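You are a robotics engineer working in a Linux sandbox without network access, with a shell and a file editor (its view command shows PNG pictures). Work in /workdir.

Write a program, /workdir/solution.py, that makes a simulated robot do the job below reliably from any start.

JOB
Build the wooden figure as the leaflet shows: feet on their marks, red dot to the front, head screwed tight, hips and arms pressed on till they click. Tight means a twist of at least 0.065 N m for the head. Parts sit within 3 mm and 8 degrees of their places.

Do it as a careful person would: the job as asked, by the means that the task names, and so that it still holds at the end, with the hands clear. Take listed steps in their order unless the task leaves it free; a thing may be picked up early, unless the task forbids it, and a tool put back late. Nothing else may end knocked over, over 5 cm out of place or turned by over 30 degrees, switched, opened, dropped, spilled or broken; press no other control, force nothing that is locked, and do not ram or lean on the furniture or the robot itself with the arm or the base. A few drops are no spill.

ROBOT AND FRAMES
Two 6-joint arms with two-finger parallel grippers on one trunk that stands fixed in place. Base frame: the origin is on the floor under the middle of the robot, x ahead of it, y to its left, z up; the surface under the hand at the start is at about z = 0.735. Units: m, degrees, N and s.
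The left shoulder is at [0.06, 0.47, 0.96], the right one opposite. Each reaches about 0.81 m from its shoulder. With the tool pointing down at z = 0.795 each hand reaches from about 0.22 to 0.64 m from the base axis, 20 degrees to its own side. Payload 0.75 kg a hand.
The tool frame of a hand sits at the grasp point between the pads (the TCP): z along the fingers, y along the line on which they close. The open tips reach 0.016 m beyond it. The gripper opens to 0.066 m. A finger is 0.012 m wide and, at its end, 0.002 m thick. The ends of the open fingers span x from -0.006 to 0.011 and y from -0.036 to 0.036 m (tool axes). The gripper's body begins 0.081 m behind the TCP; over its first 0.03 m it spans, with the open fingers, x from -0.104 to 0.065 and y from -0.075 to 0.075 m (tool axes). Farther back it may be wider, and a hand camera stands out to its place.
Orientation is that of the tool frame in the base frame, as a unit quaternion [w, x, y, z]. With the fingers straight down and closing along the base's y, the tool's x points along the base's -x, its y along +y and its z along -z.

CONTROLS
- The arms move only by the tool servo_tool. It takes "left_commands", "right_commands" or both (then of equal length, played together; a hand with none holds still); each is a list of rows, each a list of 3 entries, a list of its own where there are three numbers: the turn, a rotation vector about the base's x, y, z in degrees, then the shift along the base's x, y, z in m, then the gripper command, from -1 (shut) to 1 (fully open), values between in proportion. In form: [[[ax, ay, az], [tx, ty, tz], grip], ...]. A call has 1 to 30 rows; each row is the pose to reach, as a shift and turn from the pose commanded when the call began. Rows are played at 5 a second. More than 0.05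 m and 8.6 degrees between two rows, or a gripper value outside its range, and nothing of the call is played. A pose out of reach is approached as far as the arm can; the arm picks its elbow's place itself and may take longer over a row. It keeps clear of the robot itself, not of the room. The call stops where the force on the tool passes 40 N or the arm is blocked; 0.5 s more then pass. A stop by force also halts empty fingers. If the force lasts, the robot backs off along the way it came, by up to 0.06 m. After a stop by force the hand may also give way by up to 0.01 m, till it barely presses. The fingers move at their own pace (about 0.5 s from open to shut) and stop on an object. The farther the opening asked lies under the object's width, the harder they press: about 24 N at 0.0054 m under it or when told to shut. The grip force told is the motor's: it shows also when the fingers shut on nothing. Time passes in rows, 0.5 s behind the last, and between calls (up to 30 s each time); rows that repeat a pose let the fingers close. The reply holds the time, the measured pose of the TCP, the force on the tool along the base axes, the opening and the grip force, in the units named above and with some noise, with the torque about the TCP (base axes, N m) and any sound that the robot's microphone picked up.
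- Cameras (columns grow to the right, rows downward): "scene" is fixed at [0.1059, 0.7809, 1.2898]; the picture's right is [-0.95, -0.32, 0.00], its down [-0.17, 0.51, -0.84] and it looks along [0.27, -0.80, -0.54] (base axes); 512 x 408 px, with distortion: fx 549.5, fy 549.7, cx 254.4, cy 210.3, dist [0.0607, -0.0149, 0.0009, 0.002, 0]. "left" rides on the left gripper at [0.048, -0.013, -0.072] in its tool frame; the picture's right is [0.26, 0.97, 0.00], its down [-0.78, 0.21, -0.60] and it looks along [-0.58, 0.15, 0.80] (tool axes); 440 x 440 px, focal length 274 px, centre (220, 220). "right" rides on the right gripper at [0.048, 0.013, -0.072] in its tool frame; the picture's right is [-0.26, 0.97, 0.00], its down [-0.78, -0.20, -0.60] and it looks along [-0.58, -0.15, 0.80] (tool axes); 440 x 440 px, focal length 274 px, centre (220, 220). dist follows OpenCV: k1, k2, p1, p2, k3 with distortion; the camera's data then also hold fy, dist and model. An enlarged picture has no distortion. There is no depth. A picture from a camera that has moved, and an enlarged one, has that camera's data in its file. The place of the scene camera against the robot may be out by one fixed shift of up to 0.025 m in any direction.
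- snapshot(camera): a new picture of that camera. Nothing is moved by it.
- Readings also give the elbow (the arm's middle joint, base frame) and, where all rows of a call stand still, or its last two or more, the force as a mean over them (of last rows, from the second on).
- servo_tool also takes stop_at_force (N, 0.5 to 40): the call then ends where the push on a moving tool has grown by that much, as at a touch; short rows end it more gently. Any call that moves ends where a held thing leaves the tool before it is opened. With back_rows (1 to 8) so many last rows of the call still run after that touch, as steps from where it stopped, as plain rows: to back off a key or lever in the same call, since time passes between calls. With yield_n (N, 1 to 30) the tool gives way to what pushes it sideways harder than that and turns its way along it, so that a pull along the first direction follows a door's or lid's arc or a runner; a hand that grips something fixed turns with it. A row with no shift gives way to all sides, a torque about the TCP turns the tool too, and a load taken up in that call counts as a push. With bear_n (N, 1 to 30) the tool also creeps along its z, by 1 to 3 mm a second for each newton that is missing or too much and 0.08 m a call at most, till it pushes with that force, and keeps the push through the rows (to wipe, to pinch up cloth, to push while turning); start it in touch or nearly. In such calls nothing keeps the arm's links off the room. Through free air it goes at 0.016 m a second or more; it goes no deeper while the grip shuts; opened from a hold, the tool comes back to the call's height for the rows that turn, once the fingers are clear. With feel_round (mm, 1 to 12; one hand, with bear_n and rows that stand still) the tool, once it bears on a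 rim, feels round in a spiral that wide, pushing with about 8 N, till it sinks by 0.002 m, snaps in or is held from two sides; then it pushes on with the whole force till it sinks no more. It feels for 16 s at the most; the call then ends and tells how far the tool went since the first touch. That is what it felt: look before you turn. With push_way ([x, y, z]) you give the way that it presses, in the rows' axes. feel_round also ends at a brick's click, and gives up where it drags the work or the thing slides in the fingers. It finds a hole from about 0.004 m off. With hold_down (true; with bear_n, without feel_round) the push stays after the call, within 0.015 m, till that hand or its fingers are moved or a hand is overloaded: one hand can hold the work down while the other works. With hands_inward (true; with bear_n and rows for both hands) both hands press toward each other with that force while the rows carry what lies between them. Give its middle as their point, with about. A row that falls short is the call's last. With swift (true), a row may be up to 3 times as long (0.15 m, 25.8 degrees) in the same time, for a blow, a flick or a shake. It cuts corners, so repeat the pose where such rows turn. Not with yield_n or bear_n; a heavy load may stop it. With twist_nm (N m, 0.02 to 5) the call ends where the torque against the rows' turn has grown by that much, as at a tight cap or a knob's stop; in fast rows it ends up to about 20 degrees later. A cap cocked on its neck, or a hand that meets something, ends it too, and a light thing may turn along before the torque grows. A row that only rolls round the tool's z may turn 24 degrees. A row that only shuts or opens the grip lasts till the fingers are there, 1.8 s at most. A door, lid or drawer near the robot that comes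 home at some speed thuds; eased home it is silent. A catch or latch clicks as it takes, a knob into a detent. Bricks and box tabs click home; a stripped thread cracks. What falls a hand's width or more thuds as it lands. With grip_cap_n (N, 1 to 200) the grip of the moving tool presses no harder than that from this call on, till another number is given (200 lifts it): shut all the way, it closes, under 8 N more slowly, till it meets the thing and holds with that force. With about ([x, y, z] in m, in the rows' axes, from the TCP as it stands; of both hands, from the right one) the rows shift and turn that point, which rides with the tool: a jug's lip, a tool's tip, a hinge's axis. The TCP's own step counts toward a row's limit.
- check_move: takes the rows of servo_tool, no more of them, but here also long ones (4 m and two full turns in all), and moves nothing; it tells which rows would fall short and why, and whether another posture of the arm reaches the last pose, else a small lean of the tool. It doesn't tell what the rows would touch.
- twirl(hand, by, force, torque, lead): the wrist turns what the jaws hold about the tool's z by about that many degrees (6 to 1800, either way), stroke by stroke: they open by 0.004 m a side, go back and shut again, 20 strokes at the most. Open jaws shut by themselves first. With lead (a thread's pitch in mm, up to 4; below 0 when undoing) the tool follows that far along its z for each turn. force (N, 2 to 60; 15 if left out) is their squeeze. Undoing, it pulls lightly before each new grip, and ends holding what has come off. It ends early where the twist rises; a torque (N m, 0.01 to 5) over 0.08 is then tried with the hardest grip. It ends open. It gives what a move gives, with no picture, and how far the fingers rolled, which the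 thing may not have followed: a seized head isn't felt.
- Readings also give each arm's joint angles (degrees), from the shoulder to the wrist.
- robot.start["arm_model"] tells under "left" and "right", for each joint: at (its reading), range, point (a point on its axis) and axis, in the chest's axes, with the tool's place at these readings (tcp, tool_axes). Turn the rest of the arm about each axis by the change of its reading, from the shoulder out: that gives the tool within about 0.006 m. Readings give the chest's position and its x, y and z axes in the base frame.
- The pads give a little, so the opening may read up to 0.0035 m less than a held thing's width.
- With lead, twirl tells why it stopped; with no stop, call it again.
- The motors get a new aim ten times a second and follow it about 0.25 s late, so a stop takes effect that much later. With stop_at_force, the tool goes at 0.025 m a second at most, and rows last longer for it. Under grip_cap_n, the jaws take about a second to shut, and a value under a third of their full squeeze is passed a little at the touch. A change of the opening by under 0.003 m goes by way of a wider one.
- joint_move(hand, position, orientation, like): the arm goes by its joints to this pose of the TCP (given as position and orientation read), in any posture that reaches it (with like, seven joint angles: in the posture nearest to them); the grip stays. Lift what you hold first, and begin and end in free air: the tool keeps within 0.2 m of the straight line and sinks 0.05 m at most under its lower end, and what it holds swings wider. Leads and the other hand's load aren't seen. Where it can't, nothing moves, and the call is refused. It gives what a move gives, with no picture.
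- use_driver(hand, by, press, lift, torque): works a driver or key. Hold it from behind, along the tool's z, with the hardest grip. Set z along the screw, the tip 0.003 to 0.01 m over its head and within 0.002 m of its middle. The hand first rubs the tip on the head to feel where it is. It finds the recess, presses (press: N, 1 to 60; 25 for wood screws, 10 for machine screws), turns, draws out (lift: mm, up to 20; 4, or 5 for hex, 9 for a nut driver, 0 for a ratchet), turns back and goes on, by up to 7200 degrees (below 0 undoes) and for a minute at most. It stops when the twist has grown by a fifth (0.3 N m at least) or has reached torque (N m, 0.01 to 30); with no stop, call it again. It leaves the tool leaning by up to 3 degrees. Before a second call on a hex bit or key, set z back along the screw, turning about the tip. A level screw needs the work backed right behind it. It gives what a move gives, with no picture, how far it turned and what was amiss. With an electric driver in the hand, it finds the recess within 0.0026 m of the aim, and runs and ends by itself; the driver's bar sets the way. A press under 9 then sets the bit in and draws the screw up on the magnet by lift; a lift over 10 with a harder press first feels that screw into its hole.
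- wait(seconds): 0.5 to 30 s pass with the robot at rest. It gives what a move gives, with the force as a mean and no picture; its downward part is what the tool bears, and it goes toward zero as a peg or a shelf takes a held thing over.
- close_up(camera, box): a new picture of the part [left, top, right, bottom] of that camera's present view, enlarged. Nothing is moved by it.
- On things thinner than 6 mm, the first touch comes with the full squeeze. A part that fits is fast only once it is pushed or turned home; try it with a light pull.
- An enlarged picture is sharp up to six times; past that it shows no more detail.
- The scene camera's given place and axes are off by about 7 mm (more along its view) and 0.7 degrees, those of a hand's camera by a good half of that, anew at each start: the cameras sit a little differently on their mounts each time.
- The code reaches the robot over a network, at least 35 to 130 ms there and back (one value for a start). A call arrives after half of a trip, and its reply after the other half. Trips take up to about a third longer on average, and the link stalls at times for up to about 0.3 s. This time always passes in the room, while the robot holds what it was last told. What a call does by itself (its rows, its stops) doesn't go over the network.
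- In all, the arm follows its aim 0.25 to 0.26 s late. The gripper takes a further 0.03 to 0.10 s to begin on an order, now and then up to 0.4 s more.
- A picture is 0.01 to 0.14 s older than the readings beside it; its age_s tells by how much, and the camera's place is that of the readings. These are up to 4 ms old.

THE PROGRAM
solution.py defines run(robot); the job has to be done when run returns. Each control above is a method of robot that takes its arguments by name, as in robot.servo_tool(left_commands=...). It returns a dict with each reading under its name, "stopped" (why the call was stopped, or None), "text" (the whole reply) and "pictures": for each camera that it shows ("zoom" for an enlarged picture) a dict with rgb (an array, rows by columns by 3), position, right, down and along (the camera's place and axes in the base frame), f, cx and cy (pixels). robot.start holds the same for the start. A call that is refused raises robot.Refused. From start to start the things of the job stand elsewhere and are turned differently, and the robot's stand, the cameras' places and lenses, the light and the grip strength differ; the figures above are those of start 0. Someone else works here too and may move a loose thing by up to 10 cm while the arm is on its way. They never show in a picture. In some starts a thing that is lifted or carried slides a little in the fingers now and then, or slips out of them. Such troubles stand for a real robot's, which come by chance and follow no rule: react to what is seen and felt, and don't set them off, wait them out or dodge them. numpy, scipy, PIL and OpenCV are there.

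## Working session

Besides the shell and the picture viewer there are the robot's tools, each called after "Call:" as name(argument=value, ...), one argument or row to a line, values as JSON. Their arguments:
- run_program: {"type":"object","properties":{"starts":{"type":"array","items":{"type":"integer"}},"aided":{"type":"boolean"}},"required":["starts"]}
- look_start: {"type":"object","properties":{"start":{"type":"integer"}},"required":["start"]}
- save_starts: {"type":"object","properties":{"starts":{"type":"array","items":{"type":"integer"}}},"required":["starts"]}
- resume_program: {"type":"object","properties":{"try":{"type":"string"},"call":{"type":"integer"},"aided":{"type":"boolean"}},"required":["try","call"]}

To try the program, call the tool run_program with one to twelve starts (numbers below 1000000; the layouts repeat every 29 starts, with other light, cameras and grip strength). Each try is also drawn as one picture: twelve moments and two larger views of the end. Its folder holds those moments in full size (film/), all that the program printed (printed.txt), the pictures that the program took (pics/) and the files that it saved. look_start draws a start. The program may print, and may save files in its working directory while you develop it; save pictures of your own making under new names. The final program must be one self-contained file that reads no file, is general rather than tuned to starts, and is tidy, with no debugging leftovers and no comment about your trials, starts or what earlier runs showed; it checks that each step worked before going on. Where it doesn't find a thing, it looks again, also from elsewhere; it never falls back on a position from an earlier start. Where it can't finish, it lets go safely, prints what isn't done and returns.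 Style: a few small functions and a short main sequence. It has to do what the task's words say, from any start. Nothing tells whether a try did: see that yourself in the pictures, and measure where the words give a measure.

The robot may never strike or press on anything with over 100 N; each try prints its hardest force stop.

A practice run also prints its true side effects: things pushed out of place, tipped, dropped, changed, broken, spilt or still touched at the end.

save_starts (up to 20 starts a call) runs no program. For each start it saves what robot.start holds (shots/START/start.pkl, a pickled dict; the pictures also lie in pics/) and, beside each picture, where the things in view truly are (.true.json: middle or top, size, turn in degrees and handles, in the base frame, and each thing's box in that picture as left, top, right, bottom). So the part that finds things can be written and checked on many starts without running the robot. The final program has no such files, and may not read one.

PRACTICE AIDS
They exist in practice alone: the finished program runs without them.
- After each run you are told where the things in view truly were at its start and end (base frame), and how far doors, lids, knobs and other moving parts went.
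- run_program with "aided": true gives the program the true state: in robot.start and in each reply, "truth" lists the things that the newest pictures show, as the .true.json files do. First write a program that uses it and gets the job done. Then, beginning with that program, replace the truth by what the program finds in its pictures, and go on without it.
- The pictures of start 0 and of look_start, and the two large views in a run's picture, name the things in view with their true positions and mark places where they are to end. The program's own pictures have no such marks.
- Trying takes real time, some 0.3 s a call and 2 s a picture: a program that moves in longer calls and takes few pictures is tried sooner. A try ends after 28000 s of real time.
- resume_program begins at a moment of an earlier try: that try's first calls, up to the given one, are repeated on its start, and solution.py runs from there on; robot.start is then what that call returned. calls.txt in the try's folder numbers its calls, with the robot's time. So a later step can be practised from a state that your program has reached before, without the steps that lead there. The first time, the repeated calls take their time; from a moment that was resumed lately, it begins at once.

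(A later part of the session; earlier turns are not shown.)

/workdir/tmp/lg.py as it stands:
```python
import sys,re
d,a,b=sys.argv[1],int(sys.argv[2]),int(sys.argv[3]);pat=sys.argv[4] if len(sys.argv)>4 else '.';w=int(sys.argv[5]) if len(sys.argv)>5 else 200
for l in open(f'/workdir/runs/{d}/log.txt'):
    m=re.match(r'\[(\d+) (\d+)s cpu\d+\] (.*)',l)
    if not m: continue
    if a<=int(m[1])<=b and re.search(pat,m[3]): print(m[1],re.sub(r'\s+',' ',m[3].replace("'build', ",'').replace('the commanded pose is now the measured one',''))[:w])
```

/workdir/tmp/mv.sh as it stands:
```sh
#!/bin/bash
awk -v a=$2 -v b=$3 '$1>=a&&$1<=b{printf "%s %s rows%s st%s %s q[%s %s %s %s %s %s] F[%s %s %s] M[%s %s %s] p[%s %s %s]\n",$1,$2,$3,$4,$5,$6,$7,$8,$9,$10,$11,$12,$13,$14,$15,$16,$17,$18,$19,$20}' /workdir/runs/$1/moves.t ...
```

```bash
cd /workdir && bash tmp/mv.sh 030_start129 204 214; python3 tmp/lg.py 030_start129 150 240 . 260; echo; bash tmp/mv.sh 030_start129 426 440; echo;  bash tmp/mv.sh 030_start100 198 222; echo; bash tmp/mv.sh 030_start44 170 184
```

```text
204 left rows3 st0 - q[-24.19 53.83 61.59 -65.25 64.19 106.5] F[-8.9 4.3 2.4] M[-0.01 0.13 -0.13] p[0.5354 0.0775 0.8549]
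205 left rows2 st0 - q[-24.25 53.93 61.44 -65.37 63.9 106.16] F[-10.1 5.3 2.9] M[-0.05 0.08 -0.14] p[0.5364 0.0766 0.8548]
206 left rows4 st0 - q[-24.27 54.06 61.15 -65.3 64.08 106.21] F[-9.3 4.7 2.7] M[-0.15 0.06 -0.06] p[0.5365 0.0762 0.855]
207 left rows5 st0 base q[-24.32 53.48 60.7 -62.75 64.98 102.36] F[11.7 -5.7 -14.0] M[-0.04 -0.11 0.19] p[0.5344 0.0791 0.8576]
208 left rows4 st1 base q[-24.25 53.45 60.73 -63.05 65.58 102.76] F[0.0 0.2 -2.3] M[-0.1 0.09 -0.04] p[0.5329 0.0792 0.859]
209 left rows7 st0 base q[-24.44 53.31 60.91 -63.26 65.26 102.31] F[6.5 -3.0 -10.7] M[0.09 -0.12 0.04] p[0.5323 0.0774 0.8597]
210 left rows4 st0 base q[-24.45 51.69 60.03 -63.92 65.57 102.42] F[1.3 -0.9 -10.4] M[0.0 -0.12 0.16] p[0.5369 0.0738 0.8834]
211 left rows25 st1 base q[-30.25 51.35 59.99 -60.14 63.76 93.18] F[-8.9 5.5 -4.5] M[0.07 -0.12 0.0] p[0.5006 0.0332 0.8765]
212 left rows25 st1 base q[-37.65 40.61 65.54 -37.48 64.25 58.39] F[-5.7 2.9 -0.9] M[-0.12 -0.11 0.17] p[0.4462 0.0338 0.9043]
213 left rows4 st0 - q[-37.63 40.63 65.57 -37.69 64.22 58.76] F[2.9 -1.7 2.5] M[0.16 0.12 -0.13] p[0.4461 0.0335 0.9044]
214 left rows5 st0 - q[-34.47 37.84 65.86 -37.01 68.78 58.58] F[6.6 -5.3 -2.8] M[-0.18 -0.13 0.13] p[0.4562 0.0621 0.9278]
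155 refind shin 0.91 [-0.07 -0.13 0.07 0.12 -0.23 -0.39]
158 refind shin 0.9 [-0.03 -0.06 1.22 0.16 0.26 -0.32]
163 grasp shin width 15.3/17.1 hold err [ 0.28 -0.14 -0.04 -0.48 0. 0.24] skew 0
173 set_down at [ 0.32 -0.03 0.73] miss
174 refind shin 0.87 [-0.33 -0.14 -2.31 -0.81 2.36 -0.54]
174 best_of chest left score 3.73 at [0.42 0.07 0.76] lean 20->20 goal [ 0.44 -0.05 0.73]
178 refind chest 0.68 [ 0.01 0.02 -0.06 -0.24 0.39 -0.05]
181 refind chest 0.64 [ 0.04 -0.03 0.3 0.02 0.07 -0.27]
184 grasp chest width 27.6/29.2 hold err [ 0.08 0.38 0.12 1.59 0. -0.68] skew 0
195 set_down at [ 0.44 -0.05 0.73] miss
196 refind chest 0.65 [ 0.05 -0.01 -0.11 -0.02 -0.17 -0.31]
196 best_of base left score 1.54 at [0.55 0.07 0.81] lean 60->60 goal [0.38 0.08 0.76]
200 refind base 0.62 [ 0.06 -0.08 -0.1 0.4 2.05 -0.11]
203 refind base 0.66 [-0.02 0. -0.22 -0.49 0.62 0. ]
206 grasp base width 29.4/29.6 hold err [ 0.15 0.25 -0.15 0.52 0. -0.55] skew 0
208  servo_tool {} stopped in row 4 (left hand): the force on the tool passed its limit at 40 N (the readings are from after the stop); stopped in row 4 (left hand): the force on the tool passed its limit at 40 N (the readings are from after the stop); 
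211  servo_tool {} stopped in row 5 (left hand): the force on the tool passed its limit at 40 N (the readings are from after the stop); stopped in row 5 (left hand): the force on the tool passed its limit at 40 N (the readings are from after the stop); 
212  servo_tool {} stopped in row 25 (left hand): the held thing left the tool; heard: thud | stopped in row 25 (left hand): the held thing left the tool; 
212 TROUBLE the left hand was stopped: stopped in row 25 (left hand): the held thing left the tool; ['move_over', 'set_down', 'travel', 'play', 'play'] TRUE base[0.44, 0.036] y-12.0 
213  servo_tool {} None heard: thud
214 CHECKPOINT clear 214
216 find_base left [ 20.32 -37.1 161.07 20.28 -36.89 -58.11]
219 find_base left [ 0.02 0.06 -0.32 0.86 -1.2 -0.3 ]
222 find_base left [ 0.15 -0.22 -0.13 1.43 -1.43 -0.07]
225 find_base left [ 0.11 0.06 -0.19 0.17 -0.52 -0.77]
229 find_base right [-0.05 -0.1 -0.15 0.73 -0.89 -0.41]
232 find_base right [-0.32 0.21 -0.22 0.49 -0.57 0.49]
233 toe_turn -20
233 CHECKPOINT survey 233

426 right rows2 st0 - q[43.46 41.6 86.06 95.33 30.53 -111.49] F[6.5 6.7 -5.1] M[-0.11 -0.05 -0.07] p[0.4428 0.0319 0.8639]
427 right rows2 st0 - q[43.17 41.63 86.23 96.34 31.04 -112.91] F[5.9 6.5 -4.2] M[-0.12 -0.09 -0.1] p[0.4441 0.0307 0.8646]
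428 right rows4 st0 - q[43.18 41.51 86.36 96.26 30.89 -112.84] F[5.8 6.1 -0.4] M[0.12 0.06 -0.07] p[0.4441 0.0302 0.8647]
429 right rows5 st0 base q[43.11 39.35 86.42 89.85 31.02 -105.95] F[2.4 2.5 -10.6] M[0.07 0.06 0.0] p[0.4411 0.0277 0.8787]
430 right rows3 st0 base q[43.11 38.07 86.16 89.45 30.86 -104.77] F[2.6 1.7 -10.1] M[0.0 0.04 0.16] p[0.4434 0.0292 0.8935]
431 right rows25 st0 base q[68.58 42.48 67.39 -64.88 50.23 94.31] F[0.0 -0.6 -4.2] M[0.22 -0.23 0.06] p[0.4182 0.0626 0.9344]
432 right rows4 st0 base q[73.96 45.2 74.09 -72.46 51.88 106.96] F[0.5 0.2 -2.3] M[0.1 0.19 0.08] p[0.37 0.066 0.8808]
433 right rows2 st0 base q[73.74 45.2 74.61 -73.0 52.03 107.84] F[0.4 3.0 -5.1] M[0.11 0.17 0.1] p[0.3722 0.0627 0.879]
434 right rows3 st0 base q[73.6 46.11 74.75 -75.57 51.92 110.55] F[2.0 0.0 3.2] M[-0.1 0.06 -0.18] p[0.3756 0.0632 0.8744]
435 right rows2 st0 base q[73.43 46.13 74.8 -75.81 51.52 110.68] F[1.5 -3.8 9.5] M[-0.11 -0.19 -0.08] p[0.3769 0.0635 0.8741]
436 right rows7 st0 base q[73.39 47.41 74.52 -75.83 51.31 111.3] F[1.1 -4.9 12.1] M[-0.06 -0.34 -0.02] p[0.3768 0.0632 0.8622]
437 right rows4 st0 - q[74.34 48.53 74.66 -74.19 51.07 111.33] F[-0.6 -1.4 1.5] M[-0.09 -0.14 -0.03] p[0.3651 0.0646 0.8458]
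438 right rows5 st0 - q[78.2 43.12 80.71 -72.87 53.94 112.75] F[2.1 8.0 -5.2] M[0.03 0.02 0.15] p[0.3273 0.0553 0.8663]
440 right rows25 st0 - q[32.21 -16.52 105.38 -7.49 92.96 -34.16] F[4.6 2.7 2.4] M[0.0 -0.16 0.01] p[0.2983 -0.3506 1.0726]

198 left rows3 st0 - q[-26.59 52.16 58.56 -52.22 62.11 95.05] F[-8.9 4.8 1.7] M[0.07 0.09 -0.23] p[0.5369 0.0753 0.8567]
199 left rows4 st0 - q[-26.52 52.5 57.87 -52.15 62.52 94.93] F[-11.6 6.1 1.7] M[-0.08 -0.16 0.26] p[0.538 0.0751 0.857]
200 left rows5 st0 base q[-26.6 52.03 56.83 -50.26 64.56 91.52] F[5.6 -2.0 -12.1] M[-0.13 -0.12 0.18] p[0.5352 0.0769 0.8639]
201 left rows3 st0 base q[-26.62 52.0 56.78 -50.24 64.53 91.31] F[21.3 -11.5 -17.2] M[0.04 -0.11 0.05] p[0.5354 0.0767 0.8644]
202 left rows3 st1 base q[-26.56 51.99 56.05 -49.76 65.02 91.34] F[-2.2 1.5 -3.6] M[-0.07 0.0 0.06] p[0.5369 0.0771 0.8677]
203 left rows5 st0 base q[-26.53 51.94 56.5 -50.49 64.64 91.68] F[14.6 -7.8 -8.9] M[0.14 0.06 -0.2] p[0.5367 0.0764 0.8672]
204 left rows3 st0 base q[-26.55 51.8 56.63 -50.5 64.93 91.54] F[16.2 -8.9 -14.2] M[0.1 -0.19 0.13] p[0.5353 0.0765 0.868]
205 left rows3 st0 base q[-26.55 51.84 56.38 -50.7 64.95 91.45] F[30.3 -14.4 -18.5] M[0.13 0.05 -0.19] p[0.536 0.0756 0.8695]
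206 left rows25 st1 base q[-26.86 51.63 53.09 -48.31 67.91 86.88] F[1.3 -0.9 -1.7] M[0.12 0.03 -0.17] p[0.5361 0.074 0.8852]
207 left rows25 st0 base q[-34.29 43.47 59.72 -23.42 66.18 46.12] F[8.2 -3.8 -5.9] M[0.06 -0.07 -0.1] p[0.4999 0.0822 0.8867]
208 left rows25 st0 base q[-46.68 33.09 68.0 12.28 63.99 -11.42] F[8.3 -8.9 -5.9] M[-0.15 0.12 -0.06] p[0.4721 0.0886 0.9322]
209 left rows25 st0 base q[-57.75 24.54 75.53 45.29 62.17 -65.39] F[6.2 -8.0 -5.5] M[-0.19 0.15 -0.08] p[0.4565 0.0767 1.0171]
210 left rows25 st0 base q[-66.29 24.56 96.08 63.12 54.0 -100.93] F[0.9 -1.4 -2.3] M[0.08 0.09 0.25] p[0.3933 0.0695 0.9326]
211 left rows9 st0 base q[-67.72 26.72 101.46 68.95 51.46 -110.3] F[4.9 -2.5 3.9] M[-0.06 -0.07 -0.04] p[0.3795 0.0746 0.8948]
212 left rows2 st0 base q[-67.9 26.78 101.34 68.39 51.52 -110.13] F[3.5 2.5 7.9] M[0.1 -0.2 0.07] p[0.3777 0.0739 0.8938]
213 left rows2 st0 base q[-68.82 27.02 101.48 68.45 51.38 -110.95] F[4.3 1.3 10.8] M[0.01 -0.04 -0.02] p[0.3709 0.0693 0.891]
214 left rows2 st0 base q[-68.79 27.15 101.38 68.16 51.41 -110.57] F[0.6 4.8 12.6] M[0.17 -0.22 0.07] p[0.3708 0.0695 0.8899]
215 left rows2 st0 base q[-68.81 27.4 101.39 68.16 51.27 -110.78] F[2.1 1.8 12.4] M[0.17 -0.25 0.1] p[0.3704 0.0693 0.8876]
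216 left rows3 st0 base q[-68.9 27.83 101.59 69.66 51.13 -112.11] F[-4.4 9.2 27.4] M[0.25 0.24 0.14] p[0.3713 0.0682 0.8857]
217 left rows3 st0 base q[-68.78 28.3 101.64 70.67 50.78 -113.31] F[-4.8 10.1 36.5] M[0.51 0.09 0.38] p[0.3729 0.0674 0.883]
218 left rows7 st1 base q[-68.88 28.38 101.63 70.83 50.94 -113.36] F[-1.0 1.4 1.2] M[0.04 -0.04 -0.05] p[0.3726 0.0672 0.8829]
219 left rows7 st0 base q[-68.85 28.46 101.65 71.28 50.9 -113.75] F[-4.8 4.6 16.8] M[0.41 0.1 0.38] p[0.3733 0.0669 0.8829]
220 left rows4 st0 - q[-68.92 28.51 101.53 71.31 51.01 -113.5] F[-0.2 0.5 0.3] M[-0.02 0.03 -0.06] p[0.3732 0.0663 0.8833]
221 left rows5 st0 - q[-73.25 24.62 103.8 67.22 54.21 -113.25] F[2.6 -6.8 -3.7] M[-0.07 0.05 -0.2] p[0.3375 0.0662 0.8998]

170 right rows2 st0 - q[37.91 42.57 85.62 69.25 51.25 -113.93] F[-6.1 -4.8 2.9] M[-0.06 -0.06 -0.07] p[0.4018 -0.0192 0.8345]
171 right rows2 st0 - q[38.05 42.61 85.56 69.19 51.36 -113.85] F[-4.6 -4.0 1.9] M[-0.05 -0.13 -0.08] p[0.4005 -0.0183 0.8345]
172 right rows4 st0 - q[38.04 42.62 85.47 69.15 51.29 -113.56] F[-5.4 -3.5 0.9] M[0.01 0.02 -0.08] p[0.4012 -0.0182 0.8347]
173 right rows5 st0 base q[38.09 40.57 85.23 65.56 52.26 -108.97] F[0.5 3.4 -10.8] M[-0.01 -0.13 -0.22] p[0.3999 -0.0209 0.8492]
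174 right rows3 st0 base q[38.09 39.08 85.21 66.05 51.94 -109.13] F[5.0 3.9 -9.8] M[-0.08 0.07 0.17] p[0.4034 -0.0183 0.8643]
175 right rows25 st0 base q[70.72 43.03 62.93 -45.4 56.08 54.84] F[-4.5 -12.5 -5.7] M[0.17 0.12 0.12] p[0.3734 0.0685 0.9137]
176 right rows8 st0 base q[77.74 52.41 61.15 -78.49 54.85 99.52] F[-0.1 1.9 -3.1] M[-0.06 -0.08 -0.22] p[0.3525 0.1228 0.9001]
177 right rows2 st0 base q[77.38 52.46 61.68 -79.74 54.67 99.99] F[4.2 11.2 -3.9] M[0.0 -0.04 -0.25] p[0.3566 0.1209 0.8992]
178 right rows2 st0 base q[77.36 51.87 62.63 -79.58 54.13 99.92] F[4.5 13.3 -4.1] M[0.05 -0.05 -0.09] p[0.3554 0.1197 0.8989]
179 right rows3 st0 base q[77.35 52.28 62.54 -81.22 54.01 101.65] F[1.8 -6.6 8.0] M[-0.03 0.22 0.06] p[0.3564 0.1216 0.8989]
180 right rows3 st0 base q[77.22 53.01 61.26 -80.84 53.98 100.36] F[0.6 -3.2 15.2] M[-0.43 0.37 0.0] p[0.3583 0.1241 0.8979]
181 right rows9 st0 base q[77.29 52.94 61.7 -81.79 53.95 101.46] F[3.0 2.5 25.4] M[-0.78 0.64 -0.32] p[0.3578 0.1242 0.8983]
182 right rows4 st0 - q[78.62 54.35 62.96 -80.67 53.31 102.97] F[1.2 6.2 11.3] M[-0.44 0.39 -0.22] p[0.341 0.1254 0.8711]
183 right rows5 st0 - q[81.59 49.88 70.71 -79.53 56.13 106.69] F[2.3 11.6 -4.4] M[0.05 0.12 0.26] p[0.31 0.1061 0.8726]
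```

```bash
cd /workdir && for d in runs/02[1-9]_* runs/030_*; do [ -f $d/log.txt ] && awk -v d=$d '/best_of base/{p=$0; sub(/.*best_of base/,"",p); n=0; w=1} w&&/grasp base/{g=1} w&&g&&(/refind base/||/TROUBLE/){r=$0; sub(/^\[[^]]*\] /,"",r); print d, p, "=>", substr(r,1,70); w=0; g=0}' $d/log.txt; done | sed 's/  */ /g' | cut -c1-190; cat tmp/t41.py
```

```text
runs/023_start18 left score 4.50 at [0.47 0.08 0.81] lean 20->20 goal [0.35 0.06 0.76] => refind base 0.9 [-0.08 0.14 0.14 -1.06 0.8 0.18]
runs/023_start19 right score 4.58 at [ 0.39 -0.02 0.81] lean 20->20 goal [ 0.34 -0.05 0.76] => refind base 0.81 [ 0.04 0.08 -0.15 -0.4 -0.06 0.09]
runs/023_start25 left score 4.58 at [0.36 0.03 0.81] lean 20->20 goal [0.33 0.05 0.76] => refind base 0.85 [-0.14 -0.11 0.22 -1.75 -0.2 0.08]
runs/023_start3 left score 4.58 at [0.34 0.12 0.81] lean 20->20 goal [0.3 0.08 0.76] => refind base 0.87 [ 0.08 -0.06 -0.1 -3.2 0.94 -0.25]
runs/023_start4 left score 4.58 at [0.51 0.09 0.81] lean 20->20 goal [0.32 0.04 0.76] => refind base 0.85 [-0.15 -0.1 -7.61 -1.07 0.5 0.3 ]
runs/023_start5 left score 4.07 at [0.32 0.14 0.81] lean 20->20 goal [0.3 0.1 0.76] => refind base 0.84 [-0.19 0.05 -0.16 -0.13 0.23 0.37]
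runs/023_start6 left score 4.43 at [0.39 0.08 0.81] lean 20->20 goal [0.35 0.06 0.76] => refind base 0.89 [-0.08 -0.07 -0.17 0.15 0.31 0.13]
runs/024_start10 left score 2.97 at [0.28 0.13 0.81] lean 20->20 goal [0.28 0.13 0.76] => refind base 0.89 [ 0.04 0.12 -0.88 4.72 0.39 0.04]
runs/024_start11 left score 4.58 at [0.4 0.06 0.81] lean 20->20 goal [0.34 0.05 0.76] => refind base 0.87 [ 0.11 0.08 0.01 -0.57 0.41 0.08]
runs/024_start14 left score 4.43 at [0.4 0.03 0.81] lean 20->20 goal [0.35 0.06 0.76] => refind base 0.87 [-0.05 0.18 0.27 -1.32 -0.67 -0.01]
runs/024_start15 left score 3.54 at [ 0.44 -0.02 0.81] lean 20->20 goal [0.38 0.08 0.76] => refind base 0.83 [ 0.2 0.28 0.1 -0.29 -0.66 0.91]
runs/024_start16 left score 3.61 at [0.43 0.14 0.81] lean 20->20 goal [0.38 0.08 0.76] => refind base 0.9 [-0.1 0.1 -0.16 -0.65 0.84 0.31]
runs/024_start17 left score 4.43 at [0.35 0.01 0.81] lean 20->20 goal [0.35 0.06 0.76] => refind base 0.87 [ 0. 0.04 0.36 0.22 0.41 -0.03]
runs/024_start8 left score 3.81 at [0.4 0.03 0.81] lean 20->20 goal [0.37 0.08 0.76] => refind base 0.89 [ 0.02 -0. -0. -0.27 -0.16 0.08]
runs/025_start15 left score 3.35 at [ 0.44 -0.02 0.81] lean 20->20 goal [0.38 0.1 0.76] => TROUBLE the left hand was stopped: stopped in row 2 (left hand): the f
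runs/025_start15 left score 3.13 at [ 0.44 -0.02 0.81] lean 20->20 goal [0.4 0.1 0.76] => refind base 0.88 [ 0.14 -0. -0.52 0.72 0.4 0.41]
runs/025_start21 left score 4.58 at [ 0.48 -0.01 0.81] lean 20->20 goal [ 0.32 -0.04 0.76] => TROUBLE the left hand was stopped: stopped in row 13 (left hand): the 
runs/025_start21 left score 4.58 at [ 0.48 -0.01 0.81] lean 20->20 goal [ 0.32 -0.04 0.76] => TROUBLE the left hand was stopped: stopped in row 12 (left hand): the 
runs/025_start21 left score 4.58 at [ 0.47 -0. 0.81] lean 20->20 goal [ 0.32 -0.04 0.76] => TROUBLE the left hand was stopped: stopped in row 13 (left hand): the 
runs/025_start23 left score 4.58 at [ 0.38 -0.02 0.81] lean 20->20 goal [ 0.33 -0.06 0.76] => TROUBLE the left hand did not get to its place ['build', 'shift_base',
runs/025_start23 left score 4.58 at [ 0.38 -0.02 0.81] lean 20->20 goal [ 0.33 -0.06 0.76] => TROUBLE the left hand did not get to its place ['build', 'shift_base',
runs/025_start23 left score 4.58 at [ 0.38 -0.02 0.81] lean 20->20 goal [ 0.33 -0.06 0.76] => TROUBLE the left hand did not get to its place ['build', 'shift_base',
runs/025_start24 right score 4.58 at [ 0.31 -0.02 0.81] lean 20->20 goal [ 0.32 -0.04 0.76] => refind base 0.92 [-0.11 -0.03 0.19 -0.23 -1.02 0.05]
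runs/025_start27 left score 4.58 at [0.42 0.06 0.81] lean 20->20 goal [0.31 0.06 0.76] => refind base 0.93 [ 0.11 0.09 -0.13 -0.43 0.6 0.42]
runs/025_start28 right score 4.58 at [ 0.37 -0.03 0.81] lean 20->20 goal [ 0.32 -0.04 0.76] => refind base 0.85 [-0.06 0.05 0.28 -0.75 -0.58 0.25]
runs/026_start23 left score 4.58 at [ 0.38 -0.02 0.81] lean 20->20 goal [ 0.33 -0.06 0.76] => TROUBLE the left hand did not get to its place ['shift_base_test', 'sh
runs/027_start33 left score 2.59 at [0.51 0.08 0.81] lean 20->20 goal [0.32 0.05 0.76] => refind base 0.84 [ 0.15 -0.04 0.21 -0.02 -0.09 -0.5 ]
runs/027_start35 left score 4.27 at [0.39 0.08 0.81] lean 30->30 goal [0.35 0.06 0.76] => refind base 0.91 [-0.04 0.26 0.04 -0.26 0.18 0.32]
runs/027_start40 left score 4.23 at [0.39 0.04 0.81] lean 30->30 goal [0.34 0.05 0.76] => refind base 0.91 [-0.05 0.06 -0.18 0.13 -0.63 -0.08]
runs/027_start42 left score 1.61 at [0.54 0.07 0.81] lean 50->50 goal [0.38 0.08 0.76] => TROUBLE the left hand was stopped: stopped in row 15 (left hand): the 
runs/027_start42 left score 1.77 at [0.54 0.08 0.81] lean 50->50 goal [0.38 0.08 0.76] => TROUBLE the left hand was stopped: stopped in row 14 (left hand): the 
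runs/027_start42 left score 1.75 at [0.54 0.07 0.81] lean 60->60 goal [0.38 0.08 0.76] => TROUBLE the left hand was stopped: stopped in row 15 (left hand): the 
runs/027_start46 right score 3.16 at [0.35 0.01 0.81] lean 50->50 goal [0.35 0.06 0.76] => refind base 0.84 [-0.09 0.14 0.21 1.29 0.15 0.28]
runs/027_start46 left score 4.14 at [0.36 0.06 0.81] lean 30->30 goal [0.35 0.06 0.76] => refind base 0.89 [-0.06 0.19 -0.15 -0.25 0.05 -0.09]
runs/027_start48 right score 4.06 at [ 0.39 -0.02 0.81] lean 40->40 goal [ 0.34 -0.05 0.76] => refind base 0.85 [ 0.02 0.28 -0.03 0.19 0.51 -0.12]
runs/027_start50 left score 3.08 at [ 0.48 -0.01 0.81] lean 40->40 goal [ 0.32 -0.04 0.76] => refind base 0.93 [-0.04 -0.01 0.34 -0.2 0.46 0.01]
runs/027_start52 right score 4.18 at [ 0.38 -0.02 0.81] lean 30->30 goal [ 0.34 -0.05 0.76] => refind base 0.87 [ 0.05 0.15 0.47 -0.52 0.17 -0.11]
runs/028_start42 left score 1.61 at [0.54 0.07 0.81] lean 50->50 goal [0.38 0.08 0.76] => TROUBLE the left hand was stopped: stopped in row 24 (left hand): the 
runs/030_start100 left score 1.63 at [0.54 0.07 0.81] lean 50->50 goal [0.38 0.08 0.76] => refind base 0.42 [ 0.06 0.01 -0.18 1. -7.47 -0. ]
runs/030_start100 left score 3.19 at [0.37 0.09 0.81] lean 20->20 goal [0.37 0.09 0.76] => refind base 0.9 [-0.01 0.02 -0.22 -0.45 -0.13 -0.44]
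runs/030_start108 left score 3.09 at [ 0.48 -0.01 0.81] lean 40->40 goal [ 0.32 -0.04 0.76] => refind base 0.93 [ 0.32 -0.01 -0.06 -0.45 0.17 0.07]
runs/030_start129 left score 1.54 at [0.55 0.07 0.81] lean 60->60 goal [0.38 0.08 0.76] => TROUBLE the left hand was stopped: stopped in row 25 (left hand): the 
runs/030_start129 right score 2.06 at [0.44 0.04 0.81] lean 60->60 goal [0.37 0.07 0.76] => refind base 0.25 [-0.05 0.27 -0.01 -8.04 -2.45 -0.41]
runs/030_start129 left score 3.56 at [0.37 0.07 0.81] lean 20->20 goal [0.37 0.07 0.76] => refind base 0.88 [ 0. 0.08 0.3 -0.89 -0.22 -0.61]
runs/030_start137 left score 3.08 at [ 0.48 -0.01 0.81] lean 40->40 goal [ 0.32 -0.04 0.76] => refind base 0.88 [ 0.11 0.13 -0.44 0.15 -0.42 -0.14]
runs/030_start44 right score 0.69 at [ 0.44 -0.02 0.81] lean 60->60 goal [0.38 0.1 0.76] => refind base 0.21 [-0.01 0.01 -0.09 -0.39 -2.11 -0.04]
runs/030_start44 left score 1.93 at [0.36 0.02 0.81] lean 20->20 goal [0.38 0.1 0.76] => refind base 0.77 [ 0.07 -0.03 0.39 0.27 0.29 0.23]
runs/030_start47 left score 4.10 at [0.47 0.08 0.81] lean 30->30 goal [0.35 0.06 0.76] => refind base 0.88 [-0.13 0.2 0.21 -0.74 0.33 0.12]
runs/030_start54 right score 3.49 at [0.36 0.03 0.81] lean 50->50 goal [0.34 0.05 0.76] => refind base 0.34 [ -0.02 0.4 -0.08 -11.68 -1.71 -0.04]
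runs/030_start54 left score 4.47 at [0.33 0.05 0.81] lean 20->20 goal [0.33 0.05 0.76] => refind base 0.88 [-0.04 0.15 -0.23 -0.42 0.13 0.02]
runs/030_start62 left score 2.55 at [0.51 0.08 0.81] lean 30->30 goal [0.32 0.05 0.76] => refind base 0.83 [ 0.01 -0.22 -3.06 0.05 -0.35 0.06]
exec(open('/workdir/tmp/dry.py').read().split("if __name__")[0])
_p=pick
def pick(world,plan):
    if plan.thing.name=='base':
        b=[deg(plan.hand.solve(T@plan.grasp)[0][2]-KINK) for T in (plan.thing.pose,plan.goal)]
        OUT.append(f"[lean {lean_of(plan.thing.pose@plan.grasp):.0f} z{plan.grasp[2,3]:.2f} bend {b[0]:.0f}->{b[1]:.0f}]")
    return _p(world,plan)
_play=Hand.play
def play2(self,path,*k):
    if self.held and self.held.name=='base' and len(path): OUT.append('m%.0f'%deg(np.min(np.array(path)[:,2])-KINK))
    _play(self,path,*k)
Hand.play=play2
for s in map(int,sys.argv[1:]):
    rig=Rig(Fake());H=rig.hands;w=setup(s);OUT.clear();t0=time.time()
    OUT.append('(%.2f,%.2f,%.0f) n%.3f'%(*w.base[:2,3],deg(wrap(heading(w.base[:,0])-np.pi/2)),reaches_to(w.base[:3,3])[0]))
    try: shift_base(w,H)
    except Trouble as e: OUT.append(f'!!{e}!!')
    print(s,'%.0fs'%(time.time()-t0),' '.join(OUT),flush=True)
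```

View /workdir/runs/030_start129/film.png

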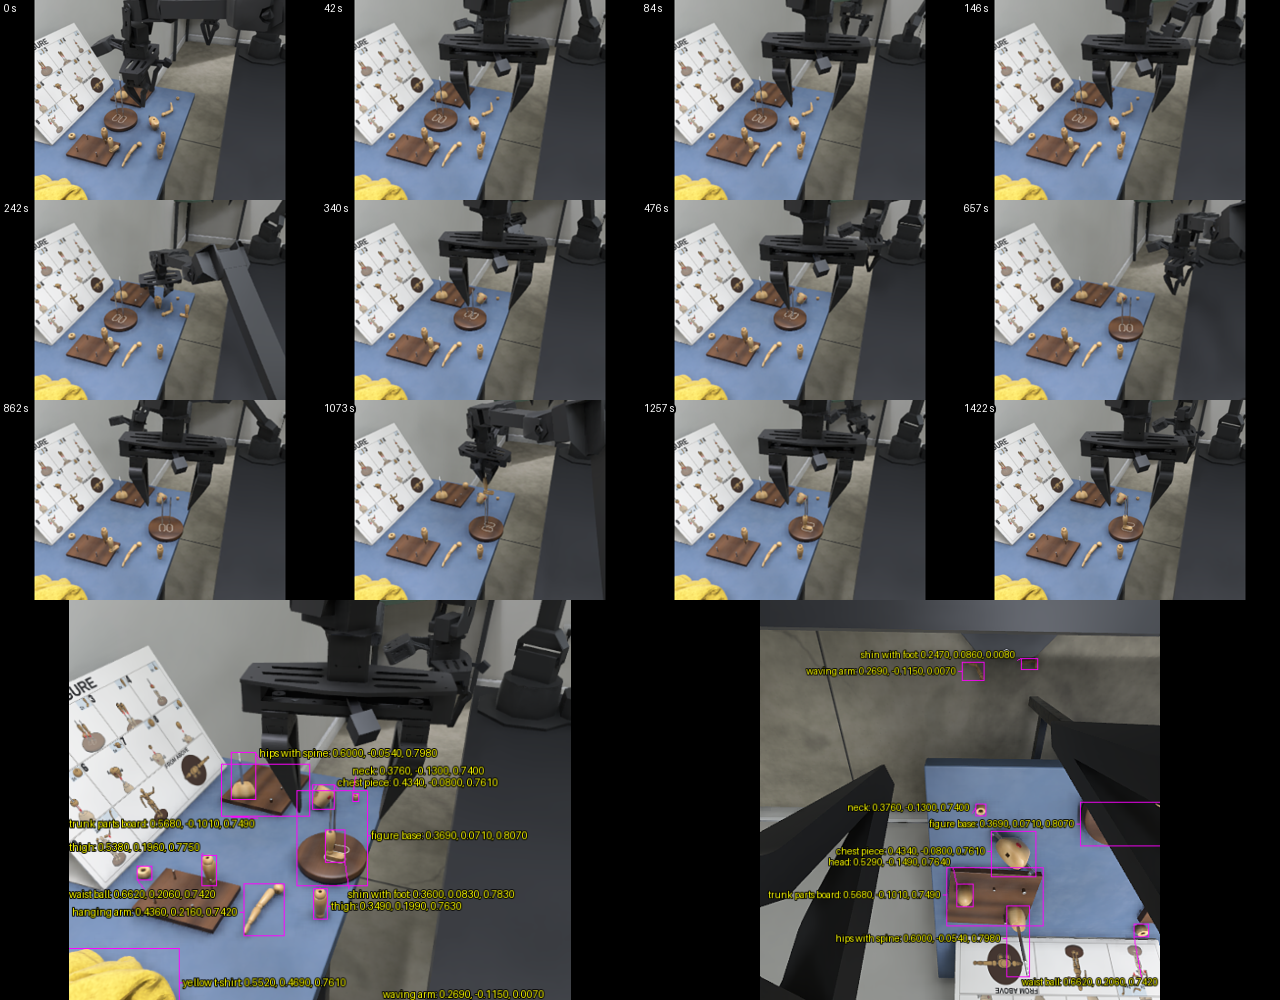

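```bash
cd /workdir && cat tmp/dry.py; cat src/a_geometry.py | sed -n 60,143p; python3 tmp/lg.py 030_start129 100 175 'best_of|set_down' 200
```

```text
import sys,time;sys.path.insert(0,'/workdir')
exec(open('/workdir/tmp/dry0.py').read())
def play(self,path,touching=False,slow=False):
    if len(path): Fake.put(self.rig.readings,self.side,links(self.side,path[-1])[2]);self.command=self.reading
Hand.play=play
W=[0]
def open_to(self,width,**k):
    self.grip=float(np.clip(2*width/FULL_OPENING-1,-1,1));self.rig.readings[self.side+'_grip_width']=min(width,.066) if width>0 else max(self.opening-SPARE-0.002,.003)
Hand.open_to=open_to
def roll(self,angle,step,**k):
    q=self.q;q[5]+=angle;play(self,[q]);return {'stopped':'torque'}
Hand.roll=roll
class _V:
    def __init__(s,h): s.camera=h.tool
def _m(s,*a):
    s.views=[_V(s.hand),_V(s.hand.other)];return 1,1
Fitting.measure=_m
Fitting.press=lambda s:s.hand.line(s.tool_at(0))
Fitting.check=lambda s,l:travel(s.world,s.hand.other,s.post,0.01) or True
Fitting.look_at_marks=lambda s:0
Fitting.faces_front=lambda s:True
refind=lambda *a:1
confirm_base=lambda *a:0
dot_balance=lambda *a:1
OUT=[]
_pick=pick
def pick(world,plan):
    t=plan.thing;on=world.base is not None and norm(plan.goal[:2,3]-world.base[:2,3])<0.05
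    OUT.append(f"{t.name[:3]}{'' if on else 'H' if plan.then else '>'}{plan.hand.side[0].upper()}{plan.score:.1f}"+(f"({plan.goal[0,3]:.2f},{plan.goal[1,3]:.2f},{deg(wrap(heading(plan.goal[:,0])-np.pi/2)):.0f} n{reaches_to(plan.goal[:3,3])[0]:.3f})" if t.name=='base' else ''));return _pick(world,plan)
_w=Fitting.watch
def watch(s):
    _w(s)
    if s.step.name.endswith('arm'): OUT.append('@%.0f'%deg(heading(apply(inv(placed(s.world.base,np.zeros(3))),s.shunned[-1]))))
Fitting.watch=watch
def setup(s):
    import os
    if os.path.exists(f'/workdir/tmp/worlds/{s}.pkl'):
        w=World();w.base,w.fixed,w.ground,L=pickle.load(open(f'/workdir/tmp/worlds/{s}.pkl','rb'));w.loose=[Thing(*a) for a in L];return w
    T=truth(s)
    if not any(t['name']=='leaflet' for t in T):
        b=[t for t in T if t['name']=='trunk parts board'][0];T.append(dict(name='leaflet',centre=[b['centre'][0]+.22,b['centre'][1]+.15,0],yaw=-90))
    w=tworld(T);b=[t for t in T if t['name']=='figure base'][0];w.base=shift(*b['centre'][:2],DISC)@spin(2,rad(b['yaw']+180))
    w.loose=[rested(t,-t.pose[2,:3]) for t in w.loose]
    for t in w.loose: t.pose=raised(t.pose,max(0,TABLE-t.skin[:,2].min()))
    w.ground=np.where(MAP[...,1]>min(t.middle[1] for t in w.loose)-0.03,TABLE,np.nan)
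    return w
if __name__=='__main__':
  for s in [int(a) for a in sys.argv[1:]] or range(29):
    rig=Rig(Fake());H=rig.hands;w=setup(s);OUT.clear();t0=time.time()
    OUT.append('n%.3f'%reaches_to(w.base[:3,3])[0])
    try:
        shift_base(w,H)
        while w.todo:
            step=w.todo[0]
            if not any(t.name==step.name for t in w.loose): w.done.append(step);OUT.append('-');continue
            try: carry_out(w,H,step)
            except Trouble as e:
                import traceback;OUT.append(f'!!{step.name}: {e} {[f.name for f in traceback.extract_tb(e.__traceback__)][2:-1]}!!');w.loose.remove([t for t in w.loose if t.name==step.name][0]);w.done.append(step)
                for h in H: h.held=None;play(h,[h.solve(home(h))[0]])
        w.done=w.done[:];clear_hands(w,H)
    except Trouble as e: OUT.append(f'!!{e}!!')
    print(s,'%.0fs'%(time.time()-t0),' '.join(OUT),flush=True)
    T = shift(*x[3:6])
    T[:3, :3] = cv2.Rodrigues(np.array(x[:3], float))[0]
    return T


def turn_of(T):
    return Rotation.from_matrix(T[..., :3, :3]).as_rotvec()


def nudge(T, x):
    """T turned about its own origin and shifted, both along the parent's axes."""
    moved = twist(x) @ T
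    moved[:3, 3] = T[:3, 3] + x[3:6]
    return moved


def backed(T, distance):
    """Tool poses drawn back along the fingers."""
    return T @ shift(0, 0, -distance)


def gap(A, B):
    """The nudge that takes pose A to pose B."""
    return np.r_[turn_of(B @ inv(A)), B[:3, 3] - A[:3, 3]]


def apply(T, points):
    return points @ np.swapaxes(T[..., :3, :3], -1, -2) + (T[..., None, :3, 3] if T.ndim > 2 else T[:3, 3])


def unit(v):
    return v / np.maximum(norm(v, axis=-1, keepdims=True), 1e-12)


def heading(v):
    return np.arctan2(v[1], v[0])


def wrap(angle):
    return (angle + np.pi) % (2 * np.pi) - np.pi


def grid(*axes):
    return np.array(list(itertools.product(*axes)), float).T


def tool_turn(azimuth, lean, roll=0.0):
    """Fingers pointing down, then leant towards the azimuth and rolled (degrees)."""
    return spin(2, rad(azimuth)) @ spin(1, rad(180 - lean)) @ spin(2, rad(roll))


def shoulder(side):
    return np.array([0.06, -0.47 * SIDE[side], 0.96])


def links(side, q):
    """Poses of the elbow, the wrist and the tool at the joint angles q (... x 6)."""
    elbow = shift(*shoulder(side)) @ spin(2, q[..., 0]) @ spin(1, q[..., 1]) @ shift(*UPPER_ARM)
    wrist = elbow @ spin(1, q[..., 2]) @ shift(0, 0, FOREARM) @ spin(2, q[..., 3])
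    return elbow, wrist, wrist @ spin(1, q[..., 4]) @ spin(2, q[..., 5]) @ shift(0, 0, WRIST)


def joints(side, T, offsets=0.0):
    """Joint angles for tool poses, and by how much they clear the limits (below 0: out of reach)."""
    w = T[..., :3, 3] - WRIST * T[..., :3, 2] - shoulder(side)
    upper = norm(UPPER_ARM)
    c = ((w * w).sum(-1) - upper**2 - FOREARM**2) / (2 * upper * FOREARM)
    bend = np.arccos(np.clip(c, -1, 1))
    yaw = np.arctan2(w[..., 1], w[..., 0])
    pitch = np.arctan2(np.hypot(w[..., 0], w[..., 1]), w[..., 2]) - KINK
    pitch = pitch - np.arctan2(FOREARM * np.sin(bend), upper + FOREARM * np.cos(bend))
    M = spin(1, -pitch - bend - KINK) @ spin(2, -yaw) @ T
    q = np.stack([yaw, pitch, bend + KINK, np.arctan2(M[..., 1, 2], M[..., 0, 2]),
                  np.arccos(np.clip(M[..., 2, 2], -1, 1)), np.arctan2(M[..., 2, 1], -M[..., 2, 0])], -1) - offsets
    room = np.minimum(q - JOINT_LOW, JOINT_HIGH - q).min(-1)
    return q, np.minimum(np.minimum(room, q[..., 4] - rad(10)), (0.985 - c) * 3)


def camera_mount(side):
    s = SIDE[side]
    u, _, v = np.linalg.svd([[-0.2558 * s, -0.7763, -0.5762], [0.9667, -0.2054 * s, -0.1525 * s], [0, -0.596, 0.803]])
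    T = shift(0.0482, 0.0128 * s, -0.0726)
    T[:3, :3] = u @ v
    return T
149 best_of shin left score 4.61 at [0.36 0.15 0.76] lean 20->20 goal [ 0.32 -0.03 0.73]
173 set_down at [ 0.32 -0.03 0.73] miss
174 best_of chest left score 3.73 at [0.42 0.07 0.76] lean 20->20 goal [ 0.44 -0.05 0.73]
```

```bash
cd /workdir && cp -r src bak/ctx11_start && cat src/g_survey.py; sed -n 1,58p src/a_geometry.py; grep -h "grasp hips" runs/030_*/log.txt | cut -c1-120; ls tmp/worlds; cat tmp/dry0.py; ls dev; cat dev/full.py; sed -n 150,200p dev/common.py
```

```text
# ---------------------------------------------------------------- surveying the table

CELL = 0.003
MAP = plane((0.15, -0.45), (0.9, 0.7), CELL, TABLE)


def covering_views(world, hands, points, count):
    """(hand, pose, points shown from a new side) for views that show the points from as many sides as may be."""
    options, sights = [], []
    for hand in hands:
        azimuth, lean, roll, distance = RANDOM.uniform((-40, -30, -50, 0.22), (130, 30, 50, 0.34), (1500, 4)).T
        turns = tool_turn(azimuth * SIDE[hand.side], lean, roll)
        poses = hand.aimed(RANDOM.choice(points, 1500), turns, distance, 14.0)
        q, reach = hand.solve(poses)
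        poses, q = poses[reach > rad(10)], q[reach > rad(10)]
        poses = poses[world.room().clearance(hand, q, FULL_OPENING) > 0.025]
        eyes, X = (poses @ hand.mount)[:, None, :3, 3] - points, apply(inv(poses @ hand.mount), points)
        u, v = X[..., 0] / X[..., 2], X[..., 1] / X[..., 2]
        shown = (X[..., 2] > 0) & (abs(u) < np.clip(0.36 - 0.25 * v, 0, 0.7) + 0.4 * (v < -0.2)) & (abs(v) < 0.68)
        worth = shown * ~behind_stand(eyes + points, -eyes) * np.minimum(0.35 / norm(X, axis=2), 1) ** 2
        options += [(hand, pose) for pose in poses]
        sights.append(np.dstack([unit(eyes), worth]).astype(np.float32))
    sights, chosen = np.concatenate(sights), []
    novelty, seen = np.ones(sights.shape[:2]), np.zeros(len(points))
    while len(chosen) < min(count, len(options)) and seen.min() < 4.5:
        k = (sights[..., 3] * novelty / (1 + seen) ** 2).sum(1).argmax()
        new = (sights[k, :, 3] * novelty[k] > 0.3) & (seen < 4.5)
        novelty[:, new] = np.minimum(novelty, norm(sights[..., :3] - sights[k, :, :3], axis=2) / 0.7)[:, new]
        seen += sights[k, :, 3] * new
        chosen.append((*options[k], points[new]))
    return sorted(chosen, key=lambda option: (option[0].side, option[0].solve(option[1])[0][5]))


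def visit(world, posts):
    """Takes the hands to their posts one after the other, and yields each hand and its points there."""
    for hand, pose, points in posts:
        travel_home(world, hand.other)
        set_opening(world, hand, FULL_OPENING)
        travel(world, hand, pose, 0.02)
        yield hand, points


def votes(views, places):
    """In how many views each place looks like wood, table, board, paper and cloth."""
    return np.moveaxis(sum(sample(view.layers, view.pixels(places)) / np.float32(100) for view in views), -1, 0)


def rectangle(half, x, y):
    """A pattern in the map's cells that fills the ranges x and y."""
    u, v = np.mgrid[-half:half + 1, -half:half + 1] * CELL
    return soft(np.minimum(u - x[0], x[1] - u) / CELL) * soft(np.minimum(v - y[0], y[1] - v) / CELL)


def under(points):
    """The cells of the map under the convex hull of the points."""
    mask = np.zeros(MAP.shape[:2], np.uint8)
    paint(mask, (points - MAP[0, 0])[:, 1::-1] / CELL)
    return mask > 0


def map_table(world, views):
    """Finds the leaflet, the boards and the cloth, and with them the height of the ground on which parts can be."""
    wood, blue, brown, paper, cloth = votes(views, MAP)
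    pattern = rectangle(80, (-0.015, 0.03), (-0.225, 0.225)) - 2 * rectangle(80, (0, 0.03), (-0.21, 0.21))
    leaflet = best_match((blue - paper) / (blue + paper + brown + 1), MAP, pattern, range(-90, 91))[1]
    covered = ndimage.binary_closing(cloth > 0.7 + 4 * (blue + brown) + wood, iterations=5)
    covered |= under(apply(leaflet, LEAFLET.points))
    table = ndimage.binary_opening(blue > 1 + paper, iterations=6)
    disc, ground = under(apply(world.base, SHAPES["base"][3].points)), np.full(table.shape, TABLE)
    points, places = [thinned(apply(leaflet, LEAFLET.skin), 0.005)], MAP + (BOARD - TABLE) * UP
    _, blue, brown, paper, _ = votes(views, places)
    for shape in BOARDS:
        a, b, _ = shape[0].points.max(0)
        pattern = 2 * rectangle(45, (-a, a), (-b, b)) - rectangle(45, (-a - 0.02, a + 0.02), (-b - 0.02, b + 0.02))
        pose = best_match((brown - blue) / (brown + blue + paper + 1) * (ground == TABLE) * ~disc, places, pattern,
                          deg(heading(leaflet[:, 0])) + np.arange(-135, -45, 2))[1]
        ground[under(apply(pose, shape[0].points))] = BOARD
        points.append(apply(pose, skin_of(shape)))
    for places in (MAP[::2, ::2] + height * UP for height in np.arange(0.004, 0.085, 0.007)):
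        _, blue, brown, paper, cloth = votes(views, places)
        points.append(places[cloth > 0.7 + 4 * (blue + brown + paper)])
    free = ndimage.binary_erosion(under(MAP[table | disc | (ground > TABLE)]) & ~covered, iterations=2)
    world.fixed, world.ground = np.vstack(points), np.where(free, ground, np.nan)


def wooden_spots(world, views):
    """The places on the ground at which something wooden rests that is not yet known."""
    ground = np.where(under(apply(world.base, SHAPES["base"][3].points)), DISC, np.nan_to_num(world.ground))
    places, found = np.dstack([MAP[..., :2], ground]), np.zeros(ground.shape, bool)
    known = cKDTree(np.vstack([thing.skin for thing in world.figure[1:] + world.loose] + [[0, 0, 0]]))
    for height in (0.006, 0.022, 0.036):
        wood, blue, brown, paper, cloth = votes(views, places + height * UP)
        wooden = (wood > 1.7 + 2 * blue + brown + 0.5 * (paper + cloth)) & np.isfinite(world.ground)
        wooden[wooden] = known.query(places[wooden] + height * UP)[0] > 0.008 + 0.4 * height
        found |= ndimage.binary_opening(wooden, np.ones((2, 2)))
    labels, count = ndimage.label(ndimage.binary_dilation(found, iterations=2), np.ones((3, 3)))
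    spots = []
    for group in (found & (labels == k + 1) for k in range(count)):
        cores, count = ndimage.label(ndimage.binary_erosion(group, iterations=3))
        for cells in [group] + [cores == k + 1 for k in range(count if count > 1 else 0)]:
            if all(norm(places[cells].mean(0) - spot) > 0.008 for spot in spots):
                spots.append(places[cells].mean(0))
    return np.reshape(spots, (-1, 3))
"""Builds the wooden figure with two soft arms, guided by the two hand cameras."""
import itertools
import re
from collections import namedtuple
from contextlib import suppress
from functools import cache, cached_property, partial

import cv2
import numpy as np
from scipy import ndimage
from scipy.optimize import least_squares
from scipy.spatial import ConvexHull, cKDTree
from scipy.spatial.transform import Rotation

cv2.setNumThreads(1)
RANDOM = np.random.default_rng(0)
inv, norm, rad, deg = np.linalg.inv, np.linalg.norm, np.radians, np.degrees

# ---------------------------------------------------------------- geometry

TABLE, BOARD, DISC = 0.735, 0.747, 0.7555
STAND = (0.177, 0.826)
UP = np.array([0.0, 0.0, 1.0])
SIDE = {"left": -1, "right": 1}
JOINT_LOW, JOINT_HIGH = rad([-175, -104, 2, -175, -105, -175]), rad([175, 70, 170, 175, 126, 175])
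UPPER_ARM, FOREARM, WRIST = np.array([0.0595, 0.0, 0.3]), 0.3, 0.1997
KINK = np.arctan2(UPPER_ARM[0], UPPER_ARM[2])


def spin(axis, angle):
    """4 x 4 turns about a coordinate axis, for one angle or an array of them."""
    i, j = (axis + 1) % 3, (axis + 2) % 3
    T = np.zeros(np.shape(angle) + (4, 4))
    T[..., axis, axis] = T[..., 3, 3] = 1
    T[..., i, i] = T[..., j, j] = np.cos(angle)
    T[..., j, i] = np.sin(angle)
    T[..., i, j] = -T[..., j, i]
    return T


def shift(x, y, z):
    T = np.eye(4)
    T[:3, 3] = x, y, z
    return T


def placed(T, origins):
    """The turns of the poses T at other origins."""
    T = np.array(np.broadcast_to(T, np.broadcast_shapes(T.shape[:-2], np.shape(origins)[:-1]) + (4, 4)))
    T[..., :3, 3] = origins
    return T


def raised(T, height):
    return placed(T, T[..., :3, 3] + height * UP)


def twist(x):
[527 703s cpu113] grasp hips width 4.1/4.9 hold err [-0.24  0.01  0.15 -1.92  0.   -1.02] skew 0
[396 517s cpu86] grasp hips width 3.8/4.9 hold err [ 0.07 -0.03  0.25 -0.57  0.   -0.7 ] skew 0
[390 494s cpu80] grasp hips width 3.8/4.9 hold err [ 0.05 -0.43 -0.11 -2.15  0.    0.28] skew 0
[489 617s cpu131] grasp hips width 3.8/4.9 hold err [ 0.36 -0.35  0.12  0.3   0.    0.19] skew 0
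[490 689s cpu101] grasp hips width 4.0/4.9 hold err [-0.01  0.22  0.26 -0.49  0.    0.35] skew 0
[472 662s cpu93] grasp hips width 3.6/4.9 hold err [ 0.01 -0.15 -0.13 -0.99  0.   -0.36] skew 0
[402 546s cpu110] grasp hips width 4.0/4.9 hold err [-0.24 -0.22  0.07 -0.58  0.    0.32] skew 0
0.pkl
1.pkl
13.pkl
18.pkl
21.pkl
4.pkl
5.pkl
6.pkl
exec(open('/workdir/tmp/lib.py').read())
from tools_truth import truth
class Fake:
    class Refused(Exception): pass
    def __init__(s):
        s.start={}
        for side in SIDE:
            T=placed(tool_turn(25*SIDE[side],10),[0.3,-0.38*SIDE[side],1.08]);s.put(s.start,side,T);s.start[side+'_grip_width']=0.066
    @staticmethod
    def put(d,side,T):
        d[side+'_position']=T[:3,3].tolist();d[side+'_orientation']=np.roll(Rotation.from_matrix(T[:3,:3]).as_quat(),1).tolist()
a1.py
cal.py
common.py
fr.py
full.py
h1.py
h2.py
h3.py
sv.py
_run=run
def run(robot):
    global Rig,World
    if robot.start['time_s']>1:
        import glob
        for path in sorted(glob.glob('/workdir/runs/*/ck_*_*.pkl'),reverse=True):
            r=pickle.load(open(path,'rb'))['readings']
            if abs(r['time_s']-robot.start['time_s'])<3 and norm(np.r_[r['left_position'],r['right_position']]-np.r_[robot.start['left_position'],robot.start['right_position']])<0.002: break
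        else: print('no checkpoint');return
        rig,world,_=restore(robot,path);D.stage=path.split('_')[-1][:-4];dbg('RESUME',path);Rig,World=(lambda r:rig),(lambda:world)
    D.t0=robot.start['time_s']
    try: _run(robot)
    except Cap: print('CAPPED')
    dbg('END',on_figure())
```

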